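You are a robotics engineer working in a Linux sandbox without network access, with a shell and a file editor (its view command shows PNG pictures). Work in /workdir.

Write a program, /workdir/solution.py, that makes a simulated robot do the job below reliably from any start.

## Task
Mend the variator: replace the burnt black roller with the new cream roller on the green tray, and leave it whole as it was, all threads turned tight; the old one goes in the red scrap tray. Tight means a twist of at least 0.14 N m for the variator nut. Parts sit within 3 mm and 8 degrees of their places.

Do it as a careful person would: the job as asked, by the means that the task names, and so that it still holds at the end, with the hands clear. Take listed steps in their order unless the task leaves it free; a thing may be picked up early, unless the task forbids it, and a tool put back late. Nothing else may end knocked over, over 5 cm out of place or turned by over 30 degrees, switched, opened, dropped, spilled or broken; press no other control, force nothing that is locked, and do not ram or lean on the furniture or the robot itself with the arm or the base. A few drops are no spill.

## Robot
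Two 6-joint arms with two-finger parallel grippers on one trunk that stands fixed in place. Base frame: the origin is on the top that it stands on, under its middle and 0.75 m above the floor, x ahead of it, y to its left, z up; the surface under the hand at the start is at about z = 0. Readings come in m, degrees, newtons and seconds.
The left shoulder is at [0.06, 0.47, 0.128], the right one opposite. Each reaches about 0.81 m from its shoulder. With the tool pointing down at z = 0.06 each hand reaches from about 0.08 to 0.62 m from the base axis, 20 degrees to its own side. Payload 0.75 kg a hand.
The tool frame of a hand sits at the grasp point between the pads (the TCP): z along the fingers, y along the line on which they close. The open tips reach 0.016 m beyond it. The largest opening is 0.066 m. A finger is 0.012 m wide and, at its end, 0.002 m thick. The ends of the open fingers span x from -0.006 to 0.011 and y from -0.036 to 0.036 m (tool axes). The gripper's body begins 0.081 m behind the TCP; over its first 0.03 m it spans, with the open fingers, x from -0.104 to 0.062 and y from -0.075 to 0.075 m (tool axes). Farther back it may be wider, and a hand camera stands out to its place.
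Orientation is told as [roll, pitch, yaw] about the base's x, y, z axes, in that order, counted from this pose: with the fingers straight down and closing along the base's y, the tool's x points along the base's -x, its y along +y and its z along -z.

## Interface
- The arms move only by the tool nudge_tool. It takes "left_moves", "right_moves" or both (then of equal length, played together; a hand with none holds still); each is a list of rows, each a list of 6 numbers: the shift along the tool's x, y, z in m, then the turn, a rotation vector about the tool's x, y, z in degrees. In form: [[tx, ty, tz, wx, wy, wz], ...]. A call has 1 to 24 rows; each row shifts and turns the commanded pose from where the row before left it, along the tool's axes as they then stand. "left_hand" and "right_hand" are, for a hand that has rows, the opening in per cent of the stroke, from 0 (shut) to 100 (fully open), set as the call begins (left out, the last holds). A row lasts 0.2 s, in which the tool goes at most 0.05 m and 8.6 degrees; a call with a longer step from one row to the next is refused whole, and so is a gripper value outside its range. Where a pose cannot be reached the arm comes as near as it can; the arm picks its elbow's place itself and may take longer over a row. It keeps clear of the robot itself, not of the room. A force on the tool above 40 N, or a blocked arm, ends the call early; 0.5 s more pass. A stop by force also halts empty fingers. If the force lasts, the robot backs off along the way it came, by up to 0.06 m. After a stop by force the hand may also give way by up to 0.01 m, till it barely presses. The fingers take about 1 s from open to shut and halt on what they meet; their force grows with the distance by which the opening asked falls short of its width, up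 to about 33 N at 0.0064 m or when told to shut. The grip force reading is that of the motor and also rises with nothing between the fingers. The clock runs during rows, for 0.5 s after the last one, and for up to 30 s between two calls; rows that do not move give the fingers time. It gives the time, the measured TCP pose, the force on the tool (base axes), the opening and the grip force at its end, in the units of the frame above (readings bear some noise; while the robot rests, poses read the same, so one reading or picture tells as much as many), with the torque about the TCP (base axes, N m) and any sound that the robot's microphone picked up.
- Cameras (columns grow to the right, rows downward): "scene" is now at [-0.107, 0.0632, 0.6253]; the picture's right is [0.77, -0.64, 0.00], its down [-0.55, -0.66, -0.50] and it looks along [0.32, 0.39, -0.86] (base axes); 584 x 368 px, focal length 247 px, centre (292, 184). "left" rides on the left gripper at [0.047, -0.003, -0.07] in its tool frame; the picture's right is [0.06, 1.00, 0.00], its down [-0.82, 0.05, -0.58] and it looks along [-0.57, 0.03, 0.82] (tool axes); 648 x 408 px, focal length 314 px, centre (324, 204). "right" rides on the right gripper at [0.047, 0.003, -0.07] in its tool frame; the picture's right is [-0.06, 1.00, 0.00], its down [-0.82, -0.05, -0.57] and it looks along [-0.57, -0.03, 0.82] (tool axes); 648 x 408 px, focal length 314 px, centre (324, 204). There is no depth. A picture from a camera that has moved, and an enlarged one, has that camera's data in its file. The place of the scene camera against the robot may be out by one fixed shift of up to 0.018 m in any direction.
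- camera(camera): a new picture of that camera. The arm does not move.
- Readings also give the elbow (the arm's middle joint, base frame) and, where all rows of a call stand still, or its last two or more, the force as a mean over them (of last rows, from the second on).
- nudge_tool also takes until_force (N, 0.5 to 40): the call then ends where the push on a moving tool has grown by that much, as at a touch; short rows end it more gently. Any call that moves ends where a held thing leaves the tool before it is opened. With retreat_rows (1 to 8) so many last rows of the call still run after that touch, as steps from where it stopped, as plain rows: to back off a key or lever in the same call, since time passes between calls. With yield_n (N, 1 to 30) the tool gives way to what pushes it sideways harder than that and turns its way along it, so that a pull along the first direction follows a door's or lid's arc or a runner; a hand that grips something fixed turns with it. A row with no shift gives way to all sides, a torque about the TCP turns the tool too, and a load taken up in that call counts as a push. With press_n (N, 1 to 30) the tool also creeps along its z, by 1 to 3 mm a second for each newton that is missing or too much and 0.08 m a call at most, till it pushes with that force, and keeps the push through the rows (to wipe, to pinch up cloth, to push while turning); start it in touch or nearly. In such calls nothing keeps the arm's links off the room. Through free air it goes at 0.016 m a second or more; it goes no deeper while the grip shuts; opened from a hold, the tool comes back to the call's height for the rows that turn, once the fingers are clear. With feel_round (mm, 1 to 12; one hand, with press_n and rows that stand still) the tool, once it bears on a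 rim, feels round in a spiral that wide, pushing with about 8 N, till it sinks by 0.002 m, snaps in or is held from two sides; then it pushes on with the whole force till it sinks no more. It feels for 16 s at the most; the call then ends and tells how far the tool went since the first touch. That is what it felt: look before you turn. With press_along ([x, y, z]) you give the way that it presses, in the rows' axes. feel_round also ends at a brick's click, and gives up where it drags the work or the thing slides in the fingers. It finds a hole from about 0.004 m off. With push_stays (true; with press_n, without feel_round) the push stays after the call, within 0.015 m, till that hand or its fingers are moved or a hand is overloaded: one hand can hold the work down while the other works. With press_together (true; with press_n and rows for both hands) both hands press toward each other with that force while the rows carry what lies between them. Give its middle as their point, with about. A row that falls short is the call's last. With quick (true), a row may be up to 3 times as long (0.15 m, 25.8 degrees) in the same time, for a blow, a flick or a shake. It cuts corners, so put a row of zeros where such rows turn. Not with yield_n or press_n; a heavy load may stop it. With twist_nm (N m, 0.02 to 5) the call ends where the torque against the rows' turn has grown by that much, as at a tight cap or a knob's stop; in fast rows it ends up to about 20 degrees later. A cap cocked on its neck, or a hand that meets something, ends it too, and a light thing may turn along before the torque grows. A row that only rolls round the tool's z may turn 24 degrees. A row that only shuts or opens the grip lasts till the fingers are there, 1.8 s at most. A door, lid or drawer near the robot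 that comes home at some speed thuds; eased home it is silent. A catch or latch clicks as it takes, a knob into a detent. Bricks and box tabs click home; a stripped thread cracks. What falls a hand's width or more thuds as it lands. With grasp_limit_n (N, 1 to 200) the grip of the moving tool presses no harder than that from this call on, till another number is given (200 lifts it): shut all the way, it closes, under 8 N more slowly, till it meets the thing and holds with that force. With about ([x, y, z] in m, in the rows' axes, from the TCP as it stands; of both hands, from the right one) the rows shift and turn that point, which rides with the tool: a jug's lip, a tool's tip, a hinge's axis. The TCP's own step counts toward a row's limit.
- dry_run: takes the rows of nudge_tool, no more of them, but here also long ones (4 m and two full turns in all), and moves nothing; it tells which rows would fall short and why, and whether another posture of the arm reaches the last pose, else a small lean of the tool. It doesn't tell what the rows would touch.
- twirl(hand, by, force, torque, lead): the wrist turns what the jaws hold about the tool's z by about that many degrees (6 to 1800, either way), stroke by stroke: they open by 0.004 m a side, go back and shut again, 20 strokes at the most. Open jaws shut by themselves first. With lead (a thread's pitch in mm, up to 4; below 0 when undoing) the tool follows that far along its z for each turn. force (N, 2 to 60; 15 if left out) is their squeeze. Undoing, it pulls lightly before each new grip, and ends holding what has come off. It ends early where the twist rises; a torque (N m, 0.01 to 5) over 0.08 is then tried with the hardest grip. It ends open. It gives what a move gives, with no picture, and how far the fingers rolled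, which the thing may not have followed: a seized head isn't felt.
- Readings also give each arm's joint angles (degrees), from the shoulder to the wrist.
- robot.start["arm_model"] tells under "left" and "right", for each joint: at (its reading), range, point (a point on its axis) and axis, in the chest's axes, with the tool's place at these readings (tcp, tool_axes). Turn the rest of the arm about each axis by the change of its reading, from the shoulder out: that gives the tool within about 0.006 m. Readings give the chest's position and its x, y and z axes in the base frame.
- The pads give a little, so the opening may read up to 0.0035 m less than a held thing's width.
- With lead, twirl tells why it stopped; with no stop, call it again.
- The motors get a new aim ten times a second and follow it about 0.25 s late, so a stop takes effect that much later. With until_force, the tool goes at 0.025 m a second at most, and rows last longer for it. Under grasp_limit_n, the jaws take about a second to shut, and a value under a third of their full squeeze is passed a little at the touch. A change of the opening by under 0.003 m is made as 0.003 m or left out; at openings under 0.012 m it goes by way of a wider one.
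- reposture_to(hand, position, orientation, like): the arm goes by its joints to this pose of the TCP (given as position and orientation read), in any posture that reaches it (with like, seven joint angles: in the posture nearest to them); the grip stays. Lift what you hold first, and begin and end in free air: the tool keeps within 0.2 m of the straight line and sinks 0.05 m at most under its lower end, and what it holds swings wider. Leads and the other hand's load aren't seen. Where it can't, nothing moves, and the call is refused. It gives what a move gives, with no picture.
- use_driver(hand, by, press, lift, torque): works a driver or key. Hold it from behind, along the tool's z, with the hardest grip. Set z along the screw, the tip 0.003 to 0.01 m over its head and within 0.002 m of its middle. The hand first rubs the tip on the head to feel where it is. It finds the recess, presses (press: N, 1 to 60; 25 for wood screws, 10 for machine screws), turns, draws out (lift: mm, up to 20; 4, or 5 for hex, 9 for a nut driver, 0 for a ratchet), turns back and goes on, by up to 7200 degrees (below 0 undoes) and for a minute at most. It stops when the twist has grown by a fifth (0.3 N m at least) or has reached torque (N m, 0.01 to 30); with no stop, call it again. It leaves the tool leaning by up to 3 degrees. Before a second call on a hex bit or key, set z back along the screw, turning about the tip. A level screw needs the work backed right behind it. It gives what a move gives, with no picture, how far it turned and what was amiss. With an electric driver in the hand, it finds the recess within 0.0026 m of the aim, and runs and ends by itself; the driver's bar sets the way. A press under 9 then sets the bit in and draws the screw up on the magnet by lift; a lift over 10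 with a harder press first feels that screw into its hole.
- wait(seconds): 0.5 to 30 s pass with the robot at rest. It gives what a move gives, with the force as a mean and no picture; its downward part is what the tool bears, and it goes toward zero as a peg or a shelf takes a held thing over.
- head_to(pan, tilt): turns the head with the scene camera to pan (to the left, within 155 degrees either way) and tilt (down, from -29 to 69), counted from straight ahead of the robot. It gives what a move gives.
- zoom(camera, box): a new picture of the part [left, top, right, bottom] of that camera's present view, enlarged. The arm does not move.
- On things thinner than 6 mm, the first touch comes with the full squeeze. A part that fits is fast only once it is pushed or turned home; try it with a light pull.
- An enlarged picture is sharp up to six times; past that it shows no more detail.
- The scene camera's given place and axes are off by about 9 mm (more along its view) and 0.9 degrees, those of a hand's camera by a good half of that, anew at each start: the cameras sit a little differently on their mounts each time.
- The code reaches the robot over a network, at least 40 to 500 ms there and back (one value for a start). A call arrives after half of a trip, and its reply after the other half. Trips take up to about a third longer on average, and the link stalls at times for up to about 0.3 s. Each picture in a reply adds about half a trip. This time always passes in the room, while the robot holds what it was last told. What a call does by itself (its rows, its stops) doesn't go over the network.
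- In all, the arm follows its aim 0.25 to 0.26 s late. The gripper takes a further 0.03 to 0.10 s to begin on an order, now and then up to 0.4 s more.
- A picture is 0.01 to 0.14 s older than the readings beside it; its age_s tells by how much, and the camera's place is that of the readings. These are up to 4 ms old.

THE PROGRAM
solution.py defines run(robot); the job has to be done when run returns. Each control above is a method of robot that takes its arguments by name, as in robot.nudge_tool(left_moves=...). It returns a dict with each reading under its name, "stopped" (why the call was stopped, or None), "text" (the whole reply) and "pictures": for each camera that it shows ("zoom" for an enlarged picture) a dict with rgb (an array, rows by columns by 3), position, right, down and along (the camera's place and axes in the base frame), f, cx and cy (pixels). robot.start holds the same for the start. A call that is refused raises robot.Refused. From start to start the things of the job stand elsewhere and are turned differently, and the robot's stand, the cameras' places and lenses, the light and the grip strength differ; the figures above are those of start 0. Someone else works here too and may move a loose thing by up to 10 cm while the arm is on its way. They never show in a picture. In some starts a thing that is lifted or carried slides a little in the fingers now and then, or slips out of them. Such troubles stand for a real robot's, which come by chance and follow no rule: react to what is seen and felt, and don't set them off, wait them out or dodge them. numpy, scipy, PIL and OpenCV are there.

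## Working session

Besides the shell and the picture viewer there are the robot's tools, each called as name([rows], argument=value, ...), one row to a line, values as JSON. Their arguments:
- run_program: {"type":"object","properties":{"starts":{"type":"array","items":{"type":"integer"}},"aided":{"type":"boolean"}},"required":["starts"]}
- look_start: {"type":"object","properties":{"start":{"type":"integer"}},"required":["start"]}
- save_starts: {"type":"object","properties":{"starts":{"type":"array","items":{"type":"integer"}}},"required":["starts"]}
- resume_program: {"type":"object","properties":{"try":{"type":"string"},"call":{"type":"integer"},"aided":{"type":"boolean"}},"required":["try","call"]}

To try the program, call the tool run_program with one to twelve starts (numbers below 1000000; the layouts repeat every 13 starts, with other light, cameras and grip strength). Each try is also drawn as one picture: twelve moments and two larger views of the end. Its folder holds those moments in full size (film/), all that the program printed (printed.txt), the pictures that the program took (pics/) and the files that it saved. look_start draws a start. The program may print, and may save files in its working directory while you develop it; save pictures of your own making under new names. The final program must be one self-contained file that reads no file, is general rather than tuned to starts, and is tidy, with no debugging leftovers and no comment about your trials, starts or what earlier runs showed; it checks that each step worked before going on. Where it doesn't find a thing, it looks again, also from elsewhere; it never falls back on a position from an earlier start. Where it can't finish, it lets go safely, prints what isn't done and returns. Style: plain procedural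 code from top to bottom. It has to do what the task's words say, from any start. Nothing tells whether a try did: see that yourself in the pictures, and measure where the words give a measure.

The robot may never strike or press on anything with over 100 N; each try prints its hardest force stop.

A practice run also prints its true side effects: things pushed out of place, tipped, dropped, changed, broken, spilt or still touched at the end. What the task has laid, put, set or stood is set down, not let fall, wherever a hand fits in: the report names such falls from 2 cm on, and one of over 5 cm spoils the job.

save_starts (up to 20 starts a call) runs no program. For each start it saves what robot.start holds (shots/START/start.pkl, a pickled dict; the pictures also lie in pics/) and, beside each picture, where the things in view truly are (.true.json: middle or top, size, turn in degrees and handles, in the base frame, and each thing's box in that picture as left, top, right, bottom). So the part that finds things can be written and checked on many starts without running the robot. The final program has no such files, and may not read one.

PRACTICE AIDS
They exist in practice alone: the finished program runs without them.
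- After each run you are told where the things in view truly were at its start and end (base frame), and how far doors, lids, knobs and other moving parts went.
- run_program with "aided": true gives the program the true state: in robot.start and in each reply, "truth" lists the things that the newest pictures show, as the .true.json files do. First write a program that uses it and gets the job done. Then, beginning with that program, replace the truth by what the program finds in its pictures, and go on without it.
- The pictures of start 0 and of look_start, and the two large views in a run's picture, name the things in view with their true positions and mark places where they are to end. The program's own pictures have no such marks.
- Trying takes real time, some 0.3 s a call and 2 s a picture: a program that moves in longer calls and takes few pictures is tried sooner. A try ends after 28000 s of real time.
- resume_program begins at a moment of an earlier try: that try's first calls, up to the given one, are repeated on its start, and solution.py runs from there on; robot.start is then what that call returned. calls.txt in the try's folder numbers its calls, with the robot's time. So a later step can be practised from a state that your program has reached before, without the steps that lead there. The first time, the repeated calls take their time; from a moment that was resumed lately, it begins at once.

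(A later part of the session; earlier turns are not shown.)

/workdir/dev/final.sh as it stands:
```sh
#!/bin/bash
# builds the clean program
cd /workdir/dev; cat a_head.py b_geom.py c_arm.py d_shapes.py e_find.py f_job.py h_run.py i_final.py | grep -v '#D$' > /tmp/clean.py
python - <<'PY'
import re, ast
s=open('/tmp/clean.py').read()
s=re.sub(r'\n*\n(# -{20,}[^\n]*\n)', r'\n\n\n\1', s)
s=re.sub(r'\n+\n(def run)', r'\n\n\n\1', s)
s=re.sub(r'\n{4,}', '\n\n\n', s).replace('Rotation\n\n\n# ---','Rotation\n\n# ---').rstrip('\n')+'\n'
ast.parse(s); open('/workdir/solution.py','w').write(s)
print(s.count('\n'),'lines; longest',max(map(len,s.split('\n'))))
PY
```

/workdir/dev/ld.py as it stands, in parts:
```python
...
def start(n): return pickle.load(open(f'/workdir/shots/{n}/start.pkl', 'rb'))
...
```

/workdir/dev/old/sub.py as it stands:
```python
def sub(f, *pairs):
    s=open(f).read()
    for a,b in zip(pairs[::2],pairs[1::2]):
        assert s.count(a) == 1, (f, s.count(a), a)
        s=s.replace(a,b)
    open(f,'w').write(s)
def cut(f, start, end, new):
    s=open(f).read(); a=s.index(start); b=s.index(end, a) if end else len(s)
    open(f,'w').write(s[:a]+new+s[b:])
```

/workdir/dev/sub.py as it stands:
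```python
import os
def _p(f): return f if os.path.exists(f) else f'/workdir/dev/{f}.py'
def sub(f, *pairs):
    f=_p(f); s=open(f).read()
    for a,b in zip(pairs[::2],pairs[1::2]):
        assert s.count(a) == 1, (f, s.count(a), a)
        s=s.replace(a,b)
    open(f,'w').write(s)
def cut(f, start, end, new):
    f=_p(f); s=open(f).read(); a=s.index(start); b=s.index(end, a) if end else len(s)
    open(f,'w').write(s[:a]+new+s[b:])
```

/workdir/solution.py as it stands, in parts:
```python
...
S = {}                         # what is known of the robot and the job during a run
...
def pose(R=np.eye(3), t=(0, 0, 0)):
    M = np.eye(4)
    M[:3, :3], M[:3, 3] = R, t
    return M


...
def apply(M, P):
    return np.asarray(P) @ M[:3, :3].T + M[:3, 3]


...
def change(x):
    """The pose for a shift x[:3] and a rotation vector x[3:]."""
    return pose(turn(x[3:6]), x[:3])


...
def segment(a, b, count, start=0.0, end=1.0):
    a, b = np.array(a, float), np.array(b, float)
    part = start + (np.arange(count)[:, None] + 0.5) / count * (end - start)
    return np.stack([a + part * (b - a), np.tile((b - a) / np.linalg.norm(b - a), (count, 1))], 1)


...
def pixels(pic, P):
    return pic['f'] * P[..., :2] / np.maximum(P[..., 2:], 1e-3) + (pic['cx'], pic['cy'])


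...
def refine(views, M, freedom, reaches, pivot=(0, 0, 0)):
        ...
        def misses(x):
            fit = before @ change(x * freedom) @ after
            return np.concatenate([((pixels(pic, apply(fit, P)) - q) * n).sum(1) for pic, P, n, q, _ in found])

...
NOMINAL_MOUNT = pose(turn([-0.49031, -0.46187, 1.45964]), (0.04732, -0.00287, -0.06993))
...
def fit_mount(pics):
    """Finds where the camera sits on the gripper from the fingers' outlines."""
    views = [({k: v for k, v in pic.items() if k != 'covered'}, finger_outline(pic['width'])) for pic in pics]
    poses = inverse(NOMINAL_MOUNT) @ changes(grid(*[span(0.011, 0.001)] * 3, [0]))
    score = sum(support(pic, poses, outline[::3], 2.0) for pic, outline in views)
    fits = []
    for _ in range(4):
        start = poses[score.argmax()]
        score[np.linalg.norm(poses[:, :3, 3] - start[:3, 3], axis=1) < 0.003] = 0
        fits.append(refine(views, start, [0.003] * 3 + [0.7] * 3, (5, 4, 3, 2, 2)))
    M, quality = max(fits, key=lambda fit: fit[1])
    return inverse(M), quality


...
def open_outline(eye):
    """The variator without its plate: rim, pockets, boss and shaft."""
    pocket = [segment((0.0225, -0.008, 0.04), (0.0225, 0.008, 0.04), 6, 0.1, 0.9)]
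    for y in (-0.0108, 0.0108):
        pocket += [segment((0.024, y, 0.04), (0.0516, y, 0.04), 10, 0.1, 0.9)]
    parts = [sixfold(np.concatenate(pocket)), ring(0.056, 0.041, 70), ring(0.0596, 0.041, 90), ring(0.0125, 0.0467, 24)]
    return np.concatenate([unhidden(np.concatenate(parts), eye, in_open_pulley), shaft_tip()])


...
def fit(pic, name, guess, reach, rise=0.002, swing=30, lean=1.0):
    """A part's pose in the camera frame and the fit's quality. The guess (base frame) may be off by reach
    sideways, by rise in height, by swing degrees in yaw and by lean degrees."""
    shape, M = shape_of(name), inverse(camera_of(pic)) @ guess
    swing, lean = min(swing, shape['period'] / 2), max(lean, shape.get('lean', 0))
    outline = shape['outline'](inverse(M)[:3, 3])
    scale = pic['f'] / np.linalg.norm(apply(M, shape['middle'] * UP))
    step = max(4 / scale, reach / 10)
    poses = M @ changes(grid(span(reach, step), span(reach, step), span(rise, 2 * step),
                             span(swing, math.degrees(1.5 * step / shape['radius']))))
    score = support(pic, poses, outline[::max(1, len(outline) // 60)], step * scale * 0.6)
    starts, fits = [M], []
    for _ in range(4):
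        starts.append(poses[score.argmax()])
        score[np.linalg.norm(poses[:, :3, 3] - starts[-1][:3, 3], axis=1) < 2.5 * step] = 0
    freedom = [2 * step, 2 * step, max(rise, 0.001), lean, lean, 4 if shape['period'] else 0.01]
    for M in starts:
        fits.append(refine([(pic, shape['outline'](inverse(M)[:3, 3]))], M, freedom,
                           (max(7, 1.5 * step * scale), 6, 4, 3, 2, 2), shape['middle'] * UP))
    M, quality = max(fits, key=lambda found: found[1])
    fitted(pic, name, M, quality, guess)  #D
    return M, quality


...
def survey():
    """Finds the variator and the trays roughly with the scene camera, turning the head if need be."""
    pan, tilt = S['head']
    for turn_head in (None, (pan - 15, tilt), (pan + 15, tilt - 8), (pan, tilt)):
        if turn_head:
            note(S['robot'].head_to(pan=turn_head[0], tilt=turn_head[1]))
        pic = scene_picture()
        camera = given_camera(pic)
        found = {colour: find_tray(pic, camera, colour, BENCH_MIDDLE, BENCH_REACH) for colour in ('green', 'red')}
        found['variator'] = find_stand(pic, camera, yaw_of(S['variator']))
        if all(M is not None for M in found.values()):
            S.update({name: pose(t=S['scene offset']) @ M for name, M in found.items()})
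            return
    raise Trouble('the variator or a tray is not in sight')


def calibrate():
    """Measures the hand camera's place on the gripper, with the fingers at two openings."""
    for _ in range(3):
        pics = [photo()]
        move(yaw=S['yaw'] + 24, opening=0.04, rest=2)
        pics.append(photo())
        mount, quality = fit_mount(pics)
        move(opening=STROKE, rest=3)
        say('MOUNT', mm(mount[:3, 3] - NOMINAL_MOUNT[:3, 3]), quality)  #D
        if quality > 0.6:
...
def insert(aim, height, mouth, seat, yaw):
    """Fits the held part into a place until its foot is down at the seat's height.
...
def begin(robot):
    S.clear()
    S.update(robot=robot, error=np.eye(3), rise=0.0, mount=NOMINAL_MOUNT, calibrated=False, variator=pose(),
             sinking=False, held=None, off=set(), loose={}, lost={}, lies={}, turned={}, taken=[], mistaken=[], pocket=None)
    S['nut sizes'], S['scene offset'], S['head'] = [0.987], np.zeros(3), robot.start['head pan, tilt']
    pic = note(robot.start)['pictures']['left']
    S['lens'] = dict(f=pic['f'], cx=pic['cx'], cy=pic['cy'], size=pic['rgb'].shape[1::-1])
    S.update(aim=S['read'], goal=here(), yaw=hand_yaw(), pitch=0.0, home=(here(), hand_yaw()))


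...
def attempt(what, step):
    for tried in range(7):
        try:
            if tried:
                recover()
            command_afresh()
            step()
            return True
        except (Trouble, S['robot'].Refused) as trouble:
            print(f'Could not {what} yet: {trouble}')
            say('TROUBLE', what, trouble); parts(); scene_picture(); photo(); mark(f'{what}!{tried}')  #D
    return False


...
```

```bash
cd /workdir && python - <<'E'
import sys; sys.path.insert(0,'dev')
from sub import *
sub('h_run', """    S.update(robot=robot, error=np.eye(3), rise=0.0, mount=NOMINAL_MOUNT, calibrated=False, variator=pose(),
             sinking=False, held=None, off=set(), loose={}, lost={}, lies={}, turned={}, taken=[], mistaken=[], pocket=None)
    S['nut sizes'], S['scene offset'], S['head'] = [0.987], np.zeros(3), robot.start['head pan, tilt']
""", """    S.update({
        'robot': robot, 'head': robot.start['head pan, tilt'],
        'error': np.eye(3), 'rise': 0.0,               # from the hand's read lean and height to the true ones
        'mount': NOMINAL_MOUNT, 'calibrated': False,   # the hand camera in the tool frame
        'scene offset': np.zeros(3),                   # from where the scene camera sees things to where they are
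        'sinking': False,                              # whether the joints' play is taken up downward
        'variator': pose(), 'pocket': None,            # the pocket is that of the burnt roller
        'nut sizes': [0.987],                          # how large the nut appears, against its model
        'held': None, 'off': set(),                    # the part in the hand; the parts taken off the variator
        'loose': {}, 'lost': {},                       # poses of parts that lie about; last poses of missing ones
        'lies': {}, 'turned': {},                      # the shape that a fallen part shows; how far it has turned
        'taken': [], 'mistaken': [],                   # places found occupied; places where the fingers met nothing
    })
""", """        except (Trouble, S['robot'].Refused) as trouble:
            print(f'Could not""", """        except (Trouble, ValueError, S['robot'].Refused) as trouble:
            print(f'Could not""", """        except (Trouble, S['robot'].Refused) as trouble:
            print(f'While""", """        except (Trouble, ValueError, S['robot'].Refused) as trouble:
            print(f'While""")
E
dev/final.sh; awk 'length>120{print FILENAME":"FNR": "length}' solution.py; python - <<'E'
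import ast,builtins
src=open('/workdir/solution.py').read(); t=ast.parse(src)
defs={n.name for n in t.body if isinstance(n,(ast.FunctionDef,ast.ClassDef))}
for n in t.body:
    if isinstance(n,ast.Assign):
        for x in ast.walk(n.targets[0]):
            if isinstance(x,ast.Name): defs.add(x.id)
loads=[x.id for x in ast.walk(t) if isinstance(x,ast.Name) and isinstance(x.ctx,ast.Load)]
stores={x.id for x in ast.walk(t) if isinstance(x,ast.Name) and isinstance(x.ctx,ast.Store)}|{a.arg for x in ast.walk(t) if isinstance(x,ast.arguments) for a in x.args+([x.vararg] if x.vararg else [])+([x.kwarg] if x.kwarg else [])}|{x.name for x in ast.walk(t) if isinstance(x,(ast.FunctionDef,ast.ExceptHandler))}
print('unused',[d for d in defs if d not in loads])
print('undefined',{l for l in loads if l not in defs|stores and not hasattr(builtins,l)})
for f in ast.walk(t):
    if isinstance(f,ast.FunctionDef):
        st={x.id for x in ast.walk(f) if isinstance(x,ast.Name) and isinstance(x.ctx,ast.Store)}|{a.arg for a in f.args.args}
        ld={x.id for x in ast.walk(f) if isinstance(x,ast.Name) and isinstance(x.ctx,ast.Load)}
        if st-ld-{'_'}: print(f.name,'unused locals',st-ld-{'_'})
        if st&defs: print(f.name,'shadows',st&defs)
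E
```

```text
1536 lines; longest 120
unused ['run']
undefined {'Rotation', 'cv2', 'math', 'np'}
refine shadows {'fit'}
plate_outline unused locals {'eye'}
upturned_nut_outline unused locals {'eye'}
open_outline shadows {'pocket'}
misses shadows {'fit'}
```

```bash
cd /workdir && python - <<'E'
import sys; sys.path.insert(0,'dev')
from sub import *
sub('b_geom', """            fit = before @ change(x * freedom) @ after
            return np.concatenate([((pixels(pic, apply(fit, P)) - q) * n).sum(1) for pic, P, n, q, _ in found])""",
"""            shifted = before @ change(x * freedom) @ after
            return np.concatenate([((pixels(pic, apply(shifted, P)) - q) * n).sum(1) for pic, P, n, q, _ in found])""")
sub('c_arm', "key=lambda fit: fit[1]", "key=lambda found: found[1]")
sub('d_shapes', "    pocket = [segment((0.0225", "    walls = [segment((0.0225", "        pocket += [", "        walls += [", "np.concatenate(pocket))", "np.concatenate(walls))")
E
dev/final.sh; grep -n -E "say\(|log\(|parts\(|keep\(|mark\(|truth|#D|open\(" solution.py; sed -n 1,45p solution.py; tail -95 solution.py
```

```text
1536 lines; longest 119
"""Mends the variator with the left arm: nut, collar and ramp plate come off, the burnt roller is
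exchanged for the new one, and the stack goes back on and is screwed tight."""
import math

import cv2
import numpy as np
from scipy.spatial.transform import Rotation

# ---------------------------------------------------------------- sizes (m)

SHOULDER = np.array([0.06, 0.47])
POINT_DOWN = np.diag([-1.0, 1.0, -1.0])
UP = np.array([0.0, 0.0, 1.0])
TIP = 0.016                    # fingertips beyond the TCP
PAD = 0.0035                   # middle of the fingertips along the tool's x
STROKE = 0.066
# Corners of a finger's outline in the tool frame, y counted from its inner face.
FINGER = np.array([[0.00854, 0.00016, 0.01599], [-0.00144, -0.00016, 0.01506],
                   [0.01527, 0.01747, -0.02003], [-0.02376, 0.00610, -0.04492]])
TOUCH = 5.0                    # upward force (N) that is more than the joints' friction
CLEAR = 0.135                  # TCP height at which a held part passes over the variator
TIPPING = -50.0                # how far the hand can lean toward its camera just above the bench

SHAFT_TOP, SHOULDER_TOP, PITCH = 0.089, 0.0715, 0.00175
NUT_FREE = 0.0842              # height of the nut's foot at which it leaves the thread
TIGHT = 0.26                   # twist (N m) read at the wrist, friction included
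POCKET_RING, POCKET_FLOOR, WALL_TOP = 0.036, 0.030, 0.040
SEAT = {'plate': 0.050, 'collar': 0.064, 'nut': 0.0735}
TRAY_FLOOR, CHAMFER = 0.004, 0.0008
BACK = 0.42                    # x beyond which tall clutter stands on the bench
FRONT = np.array([0.03, 0.19])   # near here the hand has room to lean out toward the bench's front edge
BENCH_MIDDLE, BENCH_REACH = np.array([0.25, 0.25, 0.0]), 0.28     # the part of the bench that is searched

S = {}                         # what is known of the robot and the job during a run


class Trouble(Exception):
    """A step did not work."""


# ---------------------------------------------------------------- geometry

def pose(R=np.eye(3), t=(0, 0, 0)):
    M = np.eye(4)
    M[:3, :3], M[:3, 3] = R, t


# ---------------------------------------------------------------- the job

def begin(robot):
    S.clear()
    S.update({
        'robot': robot, 'head': robot.start['head pan, tilt'],
        'error': np.eye(3), 'rise': 0.0,               # from the hand's read lean and height to the true ones
        'mount': NOMINAL_MOUNT, 'calibrated': False,   # the hand camera in the tool frame
        'scene offset': np.zeros(3),                   # from where the scene camera sees things to where they are
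        'sinking': False,                              # whether the joints' play is taken up downward
        'variator': pose(), 'pocket': None,            # the pocket is that of the burnt roller
        'nut sizes': [0.987],                          # how large the nut appears, against its model
        'held': None, 'off': set(),                    # the part in the hand; the parts taken off the variator
        'loose': {}, 'lost': {},                       # poses of parts that lie about; last poses of missing ones
        'lies': {}, 'turned': {},                      # the shape that a fallen part shows; how far it has turned
        'taken': [], 'mistaken': [],                   # places found occupied; places where the fingers met nothing
    })
    pic = note(robot.start)['pictures']['left']
    S['lens'] = dict(f=pic['f'], cx=pic['cx'], cy=pic['cy'], size=pic['rgb'].shape[1::-1])
    S.update(aim=S['read'], goal=here(), yaw=hand_yaw(), pitch=0.0, home=(here(), hand_yaw()))


def back_off():
    travel(*S['home'])


def draw_back():
    if not S['held'] and S['width'] < 0.05:
        release(0.008)
    if here()[2] < CLEAR:
        go_up(CLEAR - here()[2])
    if S['pitch']:
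        move(pitch=0)


def recover():
    """After a trouble: empties the hand, finds what is lost or has moved, and clears strays off the variator."""
    draw_back()
    if not S['lost']:
        get_bearings()
    for name in list(S['lost']):
        search(name)
    for name, M in list(S['loose'].items()):
        if name in SEAT and (on_variator(M[:3, 3], shape_of(name)['radius']) or 'tilt' in shape_of(name)):
            fetch(name)
            park()


def attempt(what, step):
    for tried in range(7):
        try:
            if tried:
                recover()
            command_afresh()
            step()
            return True
        except (Trouble, ValueError, S['robot'].Refused) as trouble:
            print(f'Could not {what} yet: {trouble}')
    return False


def give_up():
    """Leaves nothing in the hand, and the hand clear."""
    for step in (draw_back, lambda: S['held'] and park(), draw_back, back_off):
        try:
            step()
        except (Trouble, ValueError, S['robot'].Refused) as trouble:
            print(f'While stopping: {trouble}')


STEPS = [
    ('find the variator', get_bearings),
    ('take off the nut', lambda: take_off('nut')),
    ('take off the collar', lambda: take_off('collar')),
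    ('take off the ramp plate', lambda: take_off('plate')),
    ('put the burnt roller in the scrap tray', scrap_old_roller),
    ('fit the new roller', fit_new_roller),
    ('put on the ramp plate', lambda: put_on('plate')),
    ('put on the collar', lambda: put_on('collar')),
    ('screw on the nut', put_on_nut),
    ('check the scrap tray', scrap_old_roller),
    ('back off', back_off),
]


def run(robot):
    begin(robot)
    for k, (what, step) in enumerate(STEPS):
        if not attempt(what, step):
            give_up()
            print('Not done: ' + '; '.join(what for what, _ in STEPS[k:]))
            return
    print('The variator is mended and the burnt roller lies in the scrap tray.')
```

run_program(starts=[100,101,102,103,104,105,106,107,108,109,110,111])

```text
start 100: the program ran to its end; ended at 623 s after 451 calls; force stops 0; side effects: none; picture: runs/044_start100/film.png
truly, at the start (base frame, m): variator pulley on its stand middle [0.283, 0.322, 0.045], turned -55.0 degrees; cream roller middle [0.231, 0.112, 0.014], turned -166.0 degrees; ramp plate middle [0.283, 0.322, 0.057], turned -55.0 degrees; variator nut middle [0.283, 0.322, 0.08], turned -55.0 degrees; scrap top [0.354, 0.161, 0.004], turned -90.0 degrees; clutch pressure plate middle [0.49, -0.328, 0.017], turned -80.0 degrees; cardboard scrap middle [0.53, -0.541, 0.001], turned -90.0 degrees; blue flat screwdriver middle [0.545, -0.361, 0.009], turned 93.0 degrees; worn brake shoe middle [0.475, -0.31, 0.013], turned 38.0 degrees; emery stick middle [0.394, -0.27, 0.003], turned 8.0 degrees; gear lever middle [0.629, -0.365, 0.026], turned -88.0 degrees; green wire middle [0.461, 0.581, 0.078]; primary gear middle [0.666, -0.446, 0.059], turned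 -12.0 degrees; starter motor middle [0.661, -0.363, 0.036], turned -117.0 degrees; clutch plate middle [0.618, -0.29, 0.039], turned -72.0 degrees; float bowl middle [0.425, -0.187, 0.018], turned -120.0 degrees
truly, at the end (base frame, m): variator pulley on its stand middle [0.283, 0.322, 0.045], turned -55.0 degrees; cream roller middle [0.304, 0.293, 0.04], turned -55.0 degrees; cream roller middle [0.319, 0.326, 0.04], turned 5.0 degrees; ramp plate middle [0.284, 0.323, 0.057], turned -54.0 degrees; spacer collar middle [0.283, 0.323, 0.069], turned -56.0 degrees; variator nut middle [0.283, 0.322, 0.08], turned 165.0 degrees; burnt black roller middle [0.351, 0.161, 0.014], turned 5.0 degrees; scrap top [0.354, 0.161, 0.004], turned -90.0 degrees; clutch pressure plate middle [0.49, -0.328, 0.017], turned -80.0 degrees; cardboard scrap middle [0.53, -0.541, 0.001], turned -90.0 degrees; blue flat screwdriver middle [0.545, -0.361, 0.009], turned 93.0 degrees; worn brake shoe middle [0.475, -0.31, 0.013], turned 38.0 degrees; emery stick middle [0.394, -0.27, 0.003], turned 8.0 degrees; green wire middle [0.461, 0.581, 0.078]; gear lever middle [0.629, -0.365, 0.026], turned -88.0 degrees; primary gear middle [0.666, -0.446, 0.059], turned -12.0 degrees
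truly, parts that move: fuel tap lever turns from 0 (shut) to 90 (open) degrees: 0 at the start, 0 to 0 on the way, 0 at the end; choke lever turns from 0 (shut) to 45 (open) degrees: -0 at the start, -0 to -0 on the way, -0 at the end
The variator is mended and the burnt roller lies in the scrap tray.

start 101: the program ran to its end; ended at 585 s after 486 calls; force stops 0; side effects: none; picture: runs/044_start101/film.png
truly, at the start (base frame, m): variator pulley on its stand middle [0.18, 0.317, 0.045], turned -77.0 degrees; cream roller middle [0.208, 0.111, 0.014], turned -165.0 degrees; ramp plate middle [0.18, 0.317, 0.057], turned -77.0 degrees; variator nut middle [0.18, 0.317, 0.08], turned -77.0 degrees; scrap top [0.325, 0.141, 0.004], turned 177.0 degrees; clutch pressure plate middle [0.49, -0.328, 0.017], turned -80.0 degrees; cardboard scrap middle [0.53, -0.541, 0.001], turned -90.0 degrees; blue flat screwdriver middle [0.545, -0.361, 0.009], turned 93.0 degrees; worn brake shoe middle [0.475, -0.31, 0.013], turned 38.0 degrees; emery stick middle [0.394, -0.27, 0.003], turned 8.0 degrees; gear lever middle [0.629, -0.365, 0.026], turned -88.0 degrees; primary gear middle [0.666, -0.446, 0.059], turned -12.0 degrees; starter motor middle [0.661, -0.363, 0.036], turned -117.0 degrees; clutch plate middle [0.618, -0.29, 0.039], turned -72.0 degrees; float bowl middle [0.425, -0.187, 0.018], turned -120.0 degrees; finned cylinder middle [0.688, -0.445, 0.022], turned 105.0 degrees
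truly, at the end (base frame, m): variator pulley on its stand middle [0.179, 0.319, 0.045], turned -75.0 degrees; ramp plate middle [0.179, 0.319, 0.057], turned -75.0 degrees; variator nut middle [0.179, 0.319, 0.08], turned 139.0 degrees; burnt black roller middle [0.321, 0.138, 0.014], turned 0.0 degrees; scrap top [0.325, 0.141, 0.004], turned 177.0 degrees; clutch pressure plate middle [0.49, -0.328, 0.017], turned -80.0 degrees; cardboard scrap middle [0.53, -0.541, 0.001], turned -90.0 degrees; blue flat screwdriver middle [0.545, -0.361, 0.009], turned 93.0 degrees; worn brake shoe middle [0.475, -0.31, 0.013], turned 38.0 degrees; emery stick middle [0.394, -0.27, 0.003], turned 8.0 degrees; gear lever middle [0.629, -0.365, 0.026], turned -88.0 degrees; primary gear middle [0.666, -0.446, 0.059], turned -12.0 degrees; starter motor middle [0.661, -0.363, 0.036], turned -117.0 degrees; clutch plate middle [0.618, -0.29, 0.039], turned -72.0 degrees; float bowl middle [0.425, -0.187, 0.018], turned -120.0 degrees; finned cylinder middle [0.688, -0.445, 0.022], turned 105.0 degrees
truly, parts that move: choke lever turns from 0 (shut) to 45 (open) degrees: -0 at the start, -0 to -0 on the way, -0 at the end; fuel tap lever turns from 0 (shut) to 90 (open) degrees: 0 at the start, 0 to 0 on the way, 0 at the end
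Could not take off the ramp plate yet: the plate slipped out of the fingers
The variator is mended and the burnt roller lies in the scrap tray.

start 102: the program ran to its end; ended at 577 s after 450 calls; force stops 0; side effects: none; picture: runs/044_start102/film.png
truly, at the start (base frame, m): variator pulley on its stand middle [0.202, 0.303, 0.045], turned -103.0 degrees; cream roller middle [0.23, 0.087, 0.014], turned -168.0 degrees; ramp plate middle [0.202, 0.303, 0.057], turned -103.0 degrees; variator nut middle [0.202, 0.303, 0.08], turned -103.0 degrees; scrap top [0.353, 0.156, 0.004], turned -97.0 degrees; clutch pressure plate middle [0.49, -0.328, 0.017], turned -80.0 degrees; cardboard scrap middle [0.53, -0.541, 0.001], turned -90.0 degrees; blue flat screwdriver middle [0.545, -0.361, 0.009], turned 93.0 degrees; worn brake shoe middle [0.475, -0.31, 0.013], turned 38.0 degrees; emery stick middle [0.394, -0.27, 0.003], turned 8.0 degrees; gear lever middle [0.629, -0.365, 0.026], turned -88.0 degrees; primary gear middle [0.666, -0.446, 0.059], turned -12.0 degrees; starter motor middle [0.661, -0.363, 0.036], turned -117.0 degrees; clutch plate middle [0.618, -0.29, 0.039], turned -72.0 degrees; float bowl middle [0.425, -0.187, 0.018], turned -120.0 degrees; finned cylinder middle [0.688, -0.445, 0.022], turned 105.0 degrees
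truly, at the end (base frame, m): variator pulley on its stand middle [0.202, 0.303, 0.045], turned -103.0 degrees; ramp plate middle [0.203, 0.304, 0.057], turned -103.0 degrees; variator nut middle [0.202, 0.303, 0.08], turned 139.0 degrees; burnt black roller middle [0.345, 0.154, 0.014], turned -5.0 degrees; scrap top [0.353, 0.156, 0.004], turned -97.0 degrees; clutch pressure plate middle [0.49, -0.328, 0.017], turned -80.0 degrees; cardboard scrap middle [0.53, -0.541, 0.001], turned -90.0 degrees; blue flat screwdriver middle [0.545, -0.361, 0.009], turned 93.0 degrees; worn brake shoe middle [0.475, -0.31, 0.013], turned 38.0 degrees; emery stick middle [0.394, -0.27, 0.003], turned 8.0 degrees; gear lever middle [0.629, -0.365, 0.026], turned -88.0 degrees; primary gear middle [0.666, -0.446, 0.059], turned -12.0 degrees; starter motor middle [0.661, -0.363, 0.036], turned -117.0 degrees; clutch plate middle [0.618, -0.29, 0.039], turned -72.0 degrees; float bowl middle [0.425, -0.187, 0.018], turned -120.0 degrees; finned cylinder middle [0.688, -0.445, 0.022], turned 105.0 degrees
truly, parts that move: fuel tap lever turns from 0 (shut) to 90 (open) degrees: 0 at the start, 0 to 0 on the way, 0 at the end; choke lever turns from 0 (shut) to 45 (open) degrees: -0 at the start, -0 to -0 on the way, -0 at the end
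The variator is mended and the burnt roller lies in the scrap tray.

start 103: the program ran to its end; ended at 744 s after 478 calls; force stops 0; side effects: none; picture: runs/044_start103/film.png
truly, at the start (base frame, m): variator pulley on its stand middle [0.208, 0.314, 0.045], turned -40.0 degrees; cream roller middle [0.219, 0.117, 0.014], turned -151.0 degrees; ramp plate middle [0.208, 0.314, 0.057], turned -40.0 degrees; variator nut middle [0.208, 0.314, 0.08], turned -40.0 degrees; scrap top [0.357, 0.148, 0.004], turned -80.0 degrees; clutch pressure plate middle [0.49, -0.328, 0.017], turned -80.0 degrees; cardboard scrap middle [0.53, -0.541, 0.001], turned -90.0 degrees; blue flat screwdriver middle [0.545, -0.361, 0.009], turned 93.0 degrees; worn brake shoe middle [0.475, -0.31, 0.013], turned 38.0 degrees; emery stick middle [0.394, -0.27, 0.003], turned 8.0 degrees; gear lever middle [0.629, -0.365, 0.026], turned -88.0 degrees; primary gear middle [0.666, -0.446, 0.059], turned -12.0 degrees; starter motor middle [0.661, -0.363, 0.036], turned -117.0 degrees; clutch plate middle [0.618, -0.29, 0.039], turned -72.0 degrees; float bowl middle [0.425, -0.187, 0.018], turned -120.0 degrees; finned cylinder middle [0.688, -0.445, 0.022], turned 105.0 degrees
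truly, at the end (base frame, m): variator pulley on its stand middle [0.207, 0.314, 0.045], turned -40.0 degrees; ramp plate middle [0.207, 0.314, 0.057], turned -41.0 degrees; spacer collar middle [0.207, 0.314, 0.069], turned -40.0 degrees; variator nut middle [0.207, 0.314, 0.08], turned -160.0 degrees; burnt black roller middle [0.346, 0.145, 0.014], turned -2.0 degrees; scrap top [0.357, 0.148, 0.004], turned -80.0 degrees; clutch pressure plate middle [0.49, -0.328, 0.017], turned -80.0 degrees; cardboard scrap middle [0.53, -0.541, 0.001], turned -90.0 degrees; blue flat screwdriver middle [0.545, -0.361, 0.009], turned 93.0 degrees; worn brake shoe middle [0.475, -0.31, 0.013], turned 38.0 degrees; emery stick middle [0.394, -0.27, 0.003], turned 8.0 degrees; gear lever middle [0.629, -0.365, 0.026], turned -88.0 degrees; primary gear middle [0.666, -0.446, 0.059], turned -12.0 degrees; starter motor middle [0.661, -0.363, 0.036], turned -117.0 degrees; clutch plate middle [0.618, -0.29, 0.039], turned -72.0 degrees; float bowl middle [0.425, -0.187, 0.018], turned -120.0 degrees
truly, parts that move: idle screw turns from 0 (shut) to 1440 (open) degrees: -0 at the start, -0 to -0 on the way, -0 at the end; fuel tap lever turns from 0 (shut) to 90 (open) degrees: 0 at the start, 0 to 0 on the way, 0 at the end; choke lever turns from 0 (shut) to 45 (open) degrees: -0 at the start, -0 to -0 on the way, -0 at the end
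Could not put on the ramp plate yet: the plate is not where it was
The variator is mended and the burnt roller lies in the scrap tray.

start 104: the program ran to its end; ended at 548 s after 457 calls; force stops 0; side effects: none; picture: runs/044_start104/film.png
truly, at the start (base frame, m): variator pulley on its stand middle [0.315, 0.287, 0.045], turned -69.0 degrees; cream roller middle [0.209, 0.096, 0.014], turned -172.0 degrees; ramp plate middle [0.315, 0.287, 0.057], turned -69.0 degrees; spacer collar middle [0.315, 0.287, 0.069], turned -69.0 degrees; variator nut middle [0.315, 0.287, 0.08], turned -69.0 degrees; scrap top [0.326, 0.139, 0.004], turned -93.0 degrees; clutch pressure plate middle [0.49, -0.328, 0.017], turned -80.0 degrees; cardboard scrap middle [0.53, -0.541, 0.001], turned -90.0 degrees; blue flat screwdriver middle [0.545, -0.361, 0.009], turned 93.0 degrees; worn brake shoe middle [0.475, -0.31, 0.013], turned 38.0 degrees; emery stick middle [0.394, -0.27, 0.003], turned 8.0 degrees; gear lever middle [0.629, -0.365, 0.026], turned -88.0 degrees; primary gear middle [0.666, -0.446, 0.059], turned -12.0 degrees; starter motor middle [0.661, -0.363, 0.036], turned -117.0 degrees; clutch plate middle [0.618, -0.29, 0.039], turned -72.0 degrees; float bowl middle [0.425, -0.187, 0.018], turned -120.0 degrees
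truly, at the end (base frame, m): variator pulley on its stand middle [0.315, 0.287, 0.045], turned -69.0 degrees; cream roller middle [0.328, 0.254, 0.04], turned -69.0 degrees; cream roller middle [0.35, 0.282, 0.04], turned -9.0 degrees; cream roller middle [0.28, 0.293, 0.04], turned 171.0 degrees; cream roller middle [0.292, 0.259, 0.04], turned 47.0 degrees; ramp plate middle [0.315, 0.287, 0.057], turned -69.0 degrees; variator nut middle [0.315, 0.287, 0.08], turned 154.0 degrees; burnt black roller middle [0.321, 0.138, 0.014], turned 1.0 degrees; scrap top [0.326, 0.139, 0.004], turned -93.0 degrees; clutch pressure plate middle [0.49, -0.328, 0.017], turned -80.0 degrees; cardboard scrap middle [0.53, -0.541, 0.001], turned -90.0 degrees; blue flat screwdriver middle [0.545, -0.361, 0.009], turned 93.0 degrees; worn brake shoe middle [0.475, -0.31, 0.013], turned 38.0 degrees; emery stick middle [0.394, -0.27, 0.003], turned 8.0 degrees; gear lever middle [0.629, -0.365, 0.026], turned -88.0 degrees; primary gear middle [0.666, -0.446, 0.059], turned -12.0 degrees
truly, parts that move: choke lever turns from 0 (shut) to 45 (open) degrees: -0 at the start, -0 to -0 on the way, -0 at the end; fuel tap lever turns from 0 (shut) to 90 (open) degrees: 0 at the start, 0 to 0 on the way, 0 at the end
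The variator is mended and the burnt roller lies in the scrap tray.

start 105: the program ran to its end; ended at 734 s after 483 calls; force stops 0; side effects: none; picture: runs/044_start105/film.png
truly, at the start (base frame, m): variator pulley on its stand middle [0.305, 0.31, 0.045], turned -86.0 degrees; cream roller middle [0.207, 0.102, 0.014], turned 156.0 degrees; ramp plate middle [0.305, 0.31, 0.057], turned -86.0 degrees; spacer collar middle [0.305, 0.31, 0.069], turned -86.0 degrees; variator nut middle [0.305, 0.31, 0.08], turned -86.0 degrees; scrap top [0.359, 0.154, 0.004], turned -173.0 degrees; clutch pressure plate middle [0.49, -0.328, 0.017], turned -80.0 degrees; cardboard scrap middle [0.53, -0.541, 0.001], turned -90.0 degrees; blue flat screwdriver middle [0.545, -0.361, 0.009], turned 93.0 degrees; worn brake shoe middle [0.475, -0.31, 0.013], turned 38.0 degrees; emery stick middle [0.394, -0.27, 0.003], turned 8.0 degrees; green wire middle [0.461, 0.581, 0.078]; gear lever middle [0.629, -0.365, 0.026], turned -88.0 degrees; primary gear middle [0.666, -0.446, 0.059], turned -12.0 degrees; starter motor middle [0.661, -0.363, 0.036], turned -117.0 degrees; clutch plate middle [0.618, -0.29, 0.039], turned -72.0 degrees
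truly, at the end (base frame, m): variator pulley on its stand middle [0.305, 0.311, 0.045], turned -86.0 degrees; cream roller middle [0.307, 0.275, 0.04], turned -86.0 degrees; cream roller middle [0.334, 0.33, 0.04], turned 34.0 degrees; ramp plate middle [0.305, 0.311, 0.057], turned -86.0 degrees; spacer collar middle [0.305, 0.311, 0.069], turned -86.0 degrees; variator nut middle [0.305, 0.311, 0.08], turned 158.0 degrees; burnt black roller middle [0.352, 0.153, 0.014], turned -2.0 degrees; scrap top [0.359, 0.154, 0.004], turned -173.0 degrees; clutch pressure plate middle [0.49, -0.328, 0.017], turned -80.0 degrees; cardboard scrap middle [0.53, -0.541, 0.001], turned -90.0 degrees; blue flat screwdriver middle [0.545, -0.361, 0.009], turned 93.0 degrees; worn brake shoe middle [0.475, -0.31, 0.013], turned 38.0 degrees; emery stick middle [0.394, -0.27, 0.003], turned 8.0 degrees; green wire middle [0.461, 0.581, 0.078]; gear lever middle [0.629, -0.365, 0.026], turned -88.0 degrees; primary gear middle [0.666, -0.446, 0.059], turned -12.0 degrees
truly, parts that move: choke lever turns from 0 (shut) to 45 (open) degrees: -0 at the start, -0 to -0 on the way, -0 at the end; fuel tap lever turns from 0 (shut) to 90 (open) degrees: 0 at the start, 0 to 0 on the way, 0 at the end
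Could not put on the ramp plate yet: the plate is not where it was
The variator is mended and the burnt roller lies in the scrap tray.

start 106: the program ran to its end; ended at 587 s after 455 calls; force stops 0; side effects: none; picture: runs/044_start106/film.png
truly, at the start (base frame, m): variator pulley on its stand middle [0.29, 0.28, 0.045], turned -89.0 degrees; cream roller middle [0.208, 0.126, 0.014], turned -155.0 degrees; ramp plate middle [0.29, 0.28, 0.057], turned -89.0 degrees; spacer collar middle [0.29, 0.28, 0.069], turned -89.0 degrees; variator nut middle [0.29, 0.28, 0.08], turned -89.0 degrees; scrap top [0.351, 0.14, 0.004], turned 97.0 degrees; clutch pressure plate middle [0.49, -0.328, 0.017], turned -80.0 degrees; cardboard scrap middle [0.53, -0.541, 0.001], turned -90.0 degrees; blue flat screwdriver middle [0.545, -0.361, 0.009], turned 93.0 degrees; worn brake shoe middle [0.475, -0.31, 0.013], turned 38.0 degrees; emery stick middle [0.394, -0.27, 0.003], turned 8.0 degrees; gear lever middle [0.629, -0.365, 0.026], turned -88.0 degrees; primary gear middle [0.666, -0.446, 0.059], turned -12.0 degrees; green wire middle [0.461, 0.581, 0.078]; starter motor middle [0.661, -0.363, 0.036], turned -117.0 degrees; clutch plate middle [0.618, -0.29, 0.039], turned -72.0 degrees
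truly, at the end (base frame, m): variator pulley on its stand middle [0.29, 0.28, 0.045], turned -89.0 degrees; cream roller middle [0.32, 0.298, 0.04], turned 31.0 degrees; ramp plate middle [0.29, 0.28, 0.057], turned -89.0 degrees; spacer collar middle [0.29, 0.28, 0.069], turned -90.0 degrees; variator nut middle [0.29, 0.28, 0.08], turned 154.0 degrees; burnt black roller middle [0.347, 0.139, 0.014], turned 1.0 degrees; scrap top [0.351, 0.14, 0.004], turned 97.0 degrees; clutch pressure plate middle [0.49, -0.328, 0.017], turned -80.0 degrees; cardboard scrap middle [0.53, -0.541, 0.001], turned -90.0 degrees; blue flat screwdriver middle [0.545, -0.361, 0.009], turned 93.0 degrees; worn brake shoe middle [0.475, -0.31, 0.013], turned 38.0 degrees; emery stick middle [0.394, -0.27, 0.003], turned 8.0 degrees; gear lever middle [0.629, -0.365, 0.026], turned -88.0 degrees; primary gear middle [0.666, -0.446, 0.059], turned -12.0 degrees; green wire middle [0.461, 0.581, 0.078]; starter motor middle [0.661, -0.363, 0.036], turned -117.0 degrees
truly, parts that move: choke lever turns from 0 (shut) to 45 (open) degrees: -0 at the start, -0 to -0 on the way, -0 at the end; fuel tap lever turns from 0 (shut) to 90 (open) degrees: 0 at the start, 0 to 0 on the way, 0 at the end
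The variator is mended and the burnt roller lies in the scrap tray.

start 107: the program ran to its end; ended at 827 s after 582 calls; force stops 0; side effects: none; picture: runs/044_start107/film.png
truly, at the start (base frame, m): variator pulley on its stand middle [0.159, 0.274, 0.045], turned -101.0 degrees; cream roller middle [0.204, 0.113, 0.014], turned -159.0 degrees; ramp plate middle [0.159, 0.274, 0.057], turned -101.0 degrees; variator nut middle [0.159, 0.274, 0.08], turned -101.0 degrees; scrap top [0.337, 0.14, 0.004], turned -101.0 degrees; clutch pressure plate middle [0.49, -0.328, 0.017], turned -80.0 degrees; cardboard scrap middle [0.53, -0.541, 0.001], turned -90.0 degrees; blue flat screwdriver middle [0.545, -0.361, 0.009], turned 93.0 degrees; worn brake shoe middle [0.475, -0.31, 0.013], turned 38.0 degrees; emery stick middle [0.394, -0.27, 0.003], turned 8.0 degrees; gear lever middle [0.629, -0.365, 0.026], turned -88.0 degrees; primary gear middle [0.666, -0.446, 0.059], turned -12.0 degrees; steel brake shoe middle [0.517, 0.22, 0.051], turned 45.0 degrees; green wire middle [0.461, 0.581, 0.078]; starter motor middle [0.661, -0.363, 0.036], turned -117.0 degrees; clutch plate middle [0.618, -0.29, 0.039], turned -72.0 degrees
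truly, at the end (base frame, m): variator pulley on its stand middle [0.159, 0.274, 0.045], turned -101.0 degrees; ramp plate middle [0.159, 0.274, 0.057], turned -43.0 degrees; variator nut middle [0.159, 0.274, 0.08], turned 129.0 degrees; burnt black roller middle [0.332, 0.137, 0.014], turned 3.0 degrees; scrap top [0.337, 0.14, 0.004], turned -101.0 degrees; clutch pressure plate middle [0.49, -0.328, 0.017], turned -80.0 degrees; cardboard scrap middle [0.53, -0.541, 0.001], turned -90.0 degrees; blue flat screwdriver middle [0.545, -0.361, 0.009], turned 93.0 degrees; worn brake shoe middle [0.475, -0.31, 0.013], turned 38.0 degrees; emery stick middle [0.394, -0.27, 0.003], turned 8.0 degrees; gear lever middle [0.629, -0.365, 0.026], turned -88.0 degrees; primary gear middle [0.666, -0.446, 0.059], turned -12.0 degrees; steel brake shoe middle [0.517, 0.22, 0.051], turned 45.0 degrees; green wire middle [0.461, 0.581, 0.078]; starter motor middle [0.661, -0.363, 0.036], turned -117.0 degrees; clutch plate middle [0.618, -0.29, 0.039], turned -72.0 degrees
truly, parts that move: choke lever turns from 0 (shut) to 45 (open) degrees: -0 at the start, -0 to -0 on the way, -0 at the end; fuel tap lever turns from 0 (shut) to 90 (open) degrees: 0 at the start, 0 to 0 on the way, 0 at the end
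Could not put on the ramp plate yet: the plate slipped out of the fingers
The variator is mended and the burnt roller lies in the scrap tray.

start 108: the program ran to its end; ended at 730 s after 489 calls; force stops 0; side effects: none; picture: runs/044_start108/film.png
truly, at the start (base frame, m): variator pulley on its stand middle [0.253, 0.335, 0.045], turned -36.0 degrees; cream roller middle [0.213, 0.112, 0.014], turned 148.0 degrees; ramp plate middle [0.253, 0.335, 0.057], turned -36.0 degrees; variator nut middle [0.253, 0.335, 0.08], turned -36.0 degrees; scrap top [0.352, 0.177, 0.004], turned -77.0 degrees; clutch pressure plate middle [0.49, -0.328, 0.017], turned -80.0 degrees; cardboard scrap middle [0.53, -0.541, 0.001], turned -90.0 degrees; blue flat screwdriver middle [0.545, -0.361, 0.009], turned 93.0 degrees; worn brake shoe middle [0.475, -0.31, 0.013], turned 38.0 degrees; emery stick middle [0.394, -0.27, 0.003], turned 8.0 degrees; gear lever middle [0.629, -0.365, 0.026], turned -88.0 degrees; primary gear middle [0.666, -0.446, 0.059], turned -12.0 degrees; starter motor middle [0.661, -0.363, 0.036], turned -117.0 degrees; clutch plate middle [0.618, -0.29, 0.039], turned -72.0 degrees; float bowl middle [0.425, -0.187, 0.018], turned -120.0 degrees; finned cylinder middle [0.688, -0.445, 0.022], turned 105.0 degrees
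truly, at the end (base frame, m): variator pulley on its stand middle [0.251, 0.336, 0.045], turned -38.0 degrees; cream roller middle [0.28, 0.314, 0.04], turned -38.0 degrees; cream roller middle [0.286, 0.35, 0.04], turned 22.0 degrees; ramp plate middle [0.251, 0.336, 0.057], turned -38.0 degrees; variator nut middle [0.251, 0.336, 0.08], turned -144.0 degrees; burnt black roller middle [0.346, 0.176, 0.014], turned 1.0 degrees; scrap top [0.352, 0.177, 0.004], turned -77.0 degrees; clutch pressure plate middle [0.49, -0.328, 0.017], turned -80.0 degrees; cardboard scrap middle [0.53, -0.541, 0.001], turned -90.0 degrees; blue flat screwdriver middle [0.545, -0.361, 0.009], turned 93.0 degrees; worn brake shoe middle [0.475, -0.31, 0.013], turned 38.0 degrees; emery stick middle [0.394, -0.27, 0.003], turned 8.0 degrees; gear lever middle [0.629, -0.365, 0.026], turned -88.0 degrees; primary gear middle [0.666, -0.446, 0.059], turned -12.0 degrees; starter motor middle [0.661, -0.363, 0.036], turned -117.0 degrees; clutch plate middle [0.618, -0.29, 0.039], turned -72.0 degrees
truly, parts that move: choke lever turns from 0 (shut) to 45 (open) degrees: -0 at the start, -0 to -0 on the way, -0 at the end; fuel tap lever turns from 0 (shut) to 90 (open) degrees: 0 at the start, 0 to 0 on the way, 0 at the end
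Could not put on the ramp plate yet: the plate is not where it was
The variator is mended and the burnt roller lies in the scrap tray.

start 109: the program ran to its end; ended at 691 s after 484 calls; force stops 0; side effects: none; picture: runs/044_start109/film.png
truly, at the start (base frame, m): variator pulley on its stand middle [0.224, 0.309, 0.045], turned -53.0 degrees; cream roller middle [0.223, 0.099, 0.014], turned -163.0 degrees; ramp plate middle [0.224, 0.309, 0.057], turned -53.0 degrees; variator nut middle [0.224, 0.309, 0.08], turned -53.0 degrees; scrap top [0.334, 0.145, 0.004], turned -89.0 degrees; clutch pressure plate middle [0.49, -0.328, 0.017], turned -80.0 degrees; cardboard scrap middle [0.53, -0.541, 0.001], turned -90.0 degrees; blue flat screwdriver middle [0.545, -0.361, 0.009], turned 93.0 degrees; worn brake shoe middle [0.475, -0.31, 0.013], turned 38.0 degrees; emery stick middle [0.394, -0.27, 0.003], turned 8.0 degrees; gear lever middle [0.629, -0.365, 0.026], turned -88.0 degrees; primary gear middle [0.666, -0.446, 0.059], turned -12.0 degrees; starter motor middle [0.661, -0.363, 0.036], turned -117.0 degrees; clutch plate middle [0.618, -0.29, 0.039], turned -72.0 degrees; float bowl middle [0.425, -0.187, 0.018], turned -120.0 degrees; finned cylinder middle [0.688, -0.445, 0.022], turned 105.0 degrees
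truly, at the end (base frame, m): variator pulley on its stand middle [0.224, 0.309, 0.045], turned -53.0 degrees; ramp plate middle [0.224, 0.309, 0.057], turned -53.0 degrees; variator nut middle [0.224, 0.309, 0.08], turned -158.0 degrees; burnt black roller middle [0.328, 0.142, 0.014], turned 0.0 degrees; scrap top [0.334, 0.145, 0.004], turned -89.0 degrees; clutch pressure plate middle [0.49, -0.328, 0.017], turned -80.0 degrees; cardboard scrap middle [0.53, -0.541, 0.001], turned -90.0 degrees; blue flat screwdriver middle [0.545, -0.361, 0.009], turned 93.0 degrees; worn brake shoe middle [0.475, -0.31, 0.013], turned 38.0 degrees; emery stick middle [0.394, -0.27, 0.003], turned 8.0 degrees; gear lever middle [0.629, -0.365, 0.026], turned -88.0 degrees; primary gear middle [0.666, -0.446, 0.059], turned -12.0 degrees; starter motor middle [0.661, -0.363, 0.036], turned -117.0 degrees; clutch plate middle [0.618, -0.29, 0.039], turned -72.0 degrees; float bowl middle [0.425, -0.187, 0.018], turned -120.0 degrees; finned cylinder middle [0.688, -0.445, 0.022], turned 105.0 degrees
truly, parts that move: choke lever turns from 0 (shut) to 45 (open) degrees: -0 at the start, -0 to -0 on the way, -0 at the end; fuel tap lever turns from 0 (shut) to 90 (open) degrees: 0 at the start, 0 to 0 on the way, 0 at the end
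Could not take off the ramp plate yet: the plate slipped out of the fingers
The variator is mended and the burnt roller lies in the scrap tray.

start 110: the program ran to its end; ended at 554 s after 448 calls; force stops 0; side effects: none; picture: runs/044_start110/film.png
truly, at the start (base frame, m): variator pulley on its stand middle [0.265, 0.294, 0.045], turned -80.0 degrees; cream roller middle [0.244, 0.13, 0.014], turned -178.0 degrees; ramp plate middle [0.265, 0.294, 0.057], turned -80.0 degrees; variator nut middle [0.265, 0.294, 0.08], turned -80.0 degrees; scrap top [0.358, 0.145, 0.004], turned -78.0 degrees; clutch pressure plate middle [0.49, -0.328, 0.017], turned -80.0 degrees; cardboard scrap middle [0.53, -0.541, 0.001], turned -90.0 degrees; blue flat screwdriver middle [0.545, -0.361, 0.009], turned 93.0 degrees; worn brake shoe middle [0.475, -0.31, 0.013], turned 38.0 degrees; emery stick middle [0.394, -0.27, 0.003], turned 8.0 degrees; gear lever middle [0.629, -0.365, 0.026], turned -88.0 degrees; primary gear middle [0.666, -0.446, 0.059], turned -12.0 degrees; starter motor middle [0.661, -0.363, 0.036], turned -117.0 degrees; clutch plate middle [0.618, -0.29, 0.039], turned -72.0 degrees; float bowl middle [0.425, -0.187, 0.018], turned -120.0 degrees; finned cylinder middle [0.688, -0.445, 0.022], turned 105.0 degrees
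truly, at the end (base frame, m): variator pulley on its stand middle [0.265, 0.294, 0.045], turned -80.0 degrees; cream roller middle [0.298, 0.282, 0.04], turned -21.0 degrees; cream roller middle [0.292, 0.317, 0.04], turned 39.0 degrees; ramp plate middle [0.264, 0.295, 0.057], turned -78.0 degrees; variator nut middle [0.265, 0.294, 0.08], turned 150.0 degrees; burnt black roller middle [0.355, 0.143, 0.014], turned -2.0 degrees; scrap top [0.358, 0.145, 0.004], turned -78.0 degrees; clutch pressure plate middle [0.49, -0.328, 0.017], turned -80.0 degrees; cardboard scrap middle [0.53, -0.541, 0.001], turned -90.0 degrees; blue flat screwdriver middle [0.545, -0.361, 0.009], turned 93.0 degrees; worn brake shoe middle [0.475, -0.31, 0.013], turned 38.0 degrees; emery stick middle [0.394, -0.27, 0.003], turned 8.0 degrees; gear lever middle [0.629, -0.365, 0.026], turned -88.0 degrees; primary gear middle [0.666, -0.446, 0.059], turned -12.0 degrees; starter motor middle [0.661, -0.363, 0.036], turned -117.0 degrees; clutch plate middle [0.618, -0.29, 0.039], turned -72.0 degrees
truly, parts that move: choke lever turns from 0 (shut) to 45 (open) degrees: -0 at the start, -0 to -0 on the way, -0 at the end; idle screw turns from 0 (shut) to 1440 (open) degrees: -0 at the start, -0 to -0 on the way, -0 at the end; fuel tap lever turns from 0 (shut) to 90 (open) degrees: 0 at the start, 0 to 0 on the way, 0 at the end
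The variator is mended and the burnt roller lies in the scrap tray.

start 111: the program ran to its end; ended at 574 s after 446 calls; force stops 0; side effects: none; picture: runs/044_start111/film.png
truly, at the start (base frame, m): variator pulley on its stand middle [0.3, 0.346, 0.045], turned -86.0 degrees; cream roller middle [0.225, 0.081, 0.014], turned -166.0 degrees; ramp plate middle [0.3, 0.346, 0.057], turned -86.0 degrees; variator nut middle [0.3, 0.346, 0.08], turned -86.0 degrees; scrap top [0.363, 0.151, 0.004], turned -88.0 degrees; clutch pressure plate middle [0.49, -0.328, 0.017], turned -80.0 degrees; cardboard scrap middle [0.53, -0.541, 0.001], turned -90.0 degrees; blue flat screwdriver middle [0.545, -0.361, 0.009], turned 93.0 degrees; worn brake shoe middle [0.475, -0.31, 0.013], turned 38.0 degrees; emery stick middle [0.394, -0.27, 0.003], turned 8.0 degrees; gear lever middle [0.629, -0.365, 0.026], turned -88.0 degrees; primary gear middle [0.666, -0.446, 0.059], turned -12.0 degrees; starter motor middle [0.661, -0.363, 0.036], turned -117.0 degrees; clutch plate middle [0.618, -0.29, 0.039], turned -72.0 degrees; float bowl middle [0.425, -0.187, 0.018], turned -120.0 degrees; finned cylinder middle [0.688, -0.445, 0.022], turned 105.0 degrees
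truly, at the end (base frame, m): variator pulley on its stand middle [0.3, 0.346, 0.045], turned -86.0 degrees; cream roller middle [0.303, 0.311, 0.04], turned -86.0 degrees; cream roller middle [0.332, 0.331, 0.04], turned -26.0 degrees; ramp plate middle [0.3, 0.346, 0.057], turned -85.0 degrees; variator nut middle [0.3, 0.346, 0.08], turned 164.0 degrees; burnt black roller middle [0.361, 0.153, 0.014], turned 0.0 degrees; scrap top [0.363, 0.151, 0.004], turned -88.0 degrees; clutch pressure plate middle [0.49, -0.328, 0.017], turned -80.0 degrees; cardboard scrap middle [0.53, -0.541, 0.001], turned -90.0 degrees; blue flat screwdriver middle [0.545, -0.361, 0.009], turned 93.0 degrees; worn brake shoe middle [0.475, -0.31, 0.013], turned 38.0 degrees; emery stick middle [0.394, -0.27, 0.003], turned 8.0 degrees; gear lever middle [0.629, -0.365, 0.026], turned -88.0 degrees; primary gear middle [0.666, -0.446, 0.059], turned -12.0 degrees; starter motor middle [0.661, -0.363, 0.036], turned -117.0 degrees; clutch plate middle [0.618, -0.29, 0.039], turned -72.0 degrees
truly, parts that move: choke lever turns from 0 (shut) to 45 (open) degrees: -0 at the start, -0 to -0 on the way, -0 at the end; fuel tap lever turns from 0 (shut) to 90 (open) degrees: 0 at the start, 0 to 0 on the way, 0 at the end
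The variator is mended and the burnt roller lies in the scrap tray.
```

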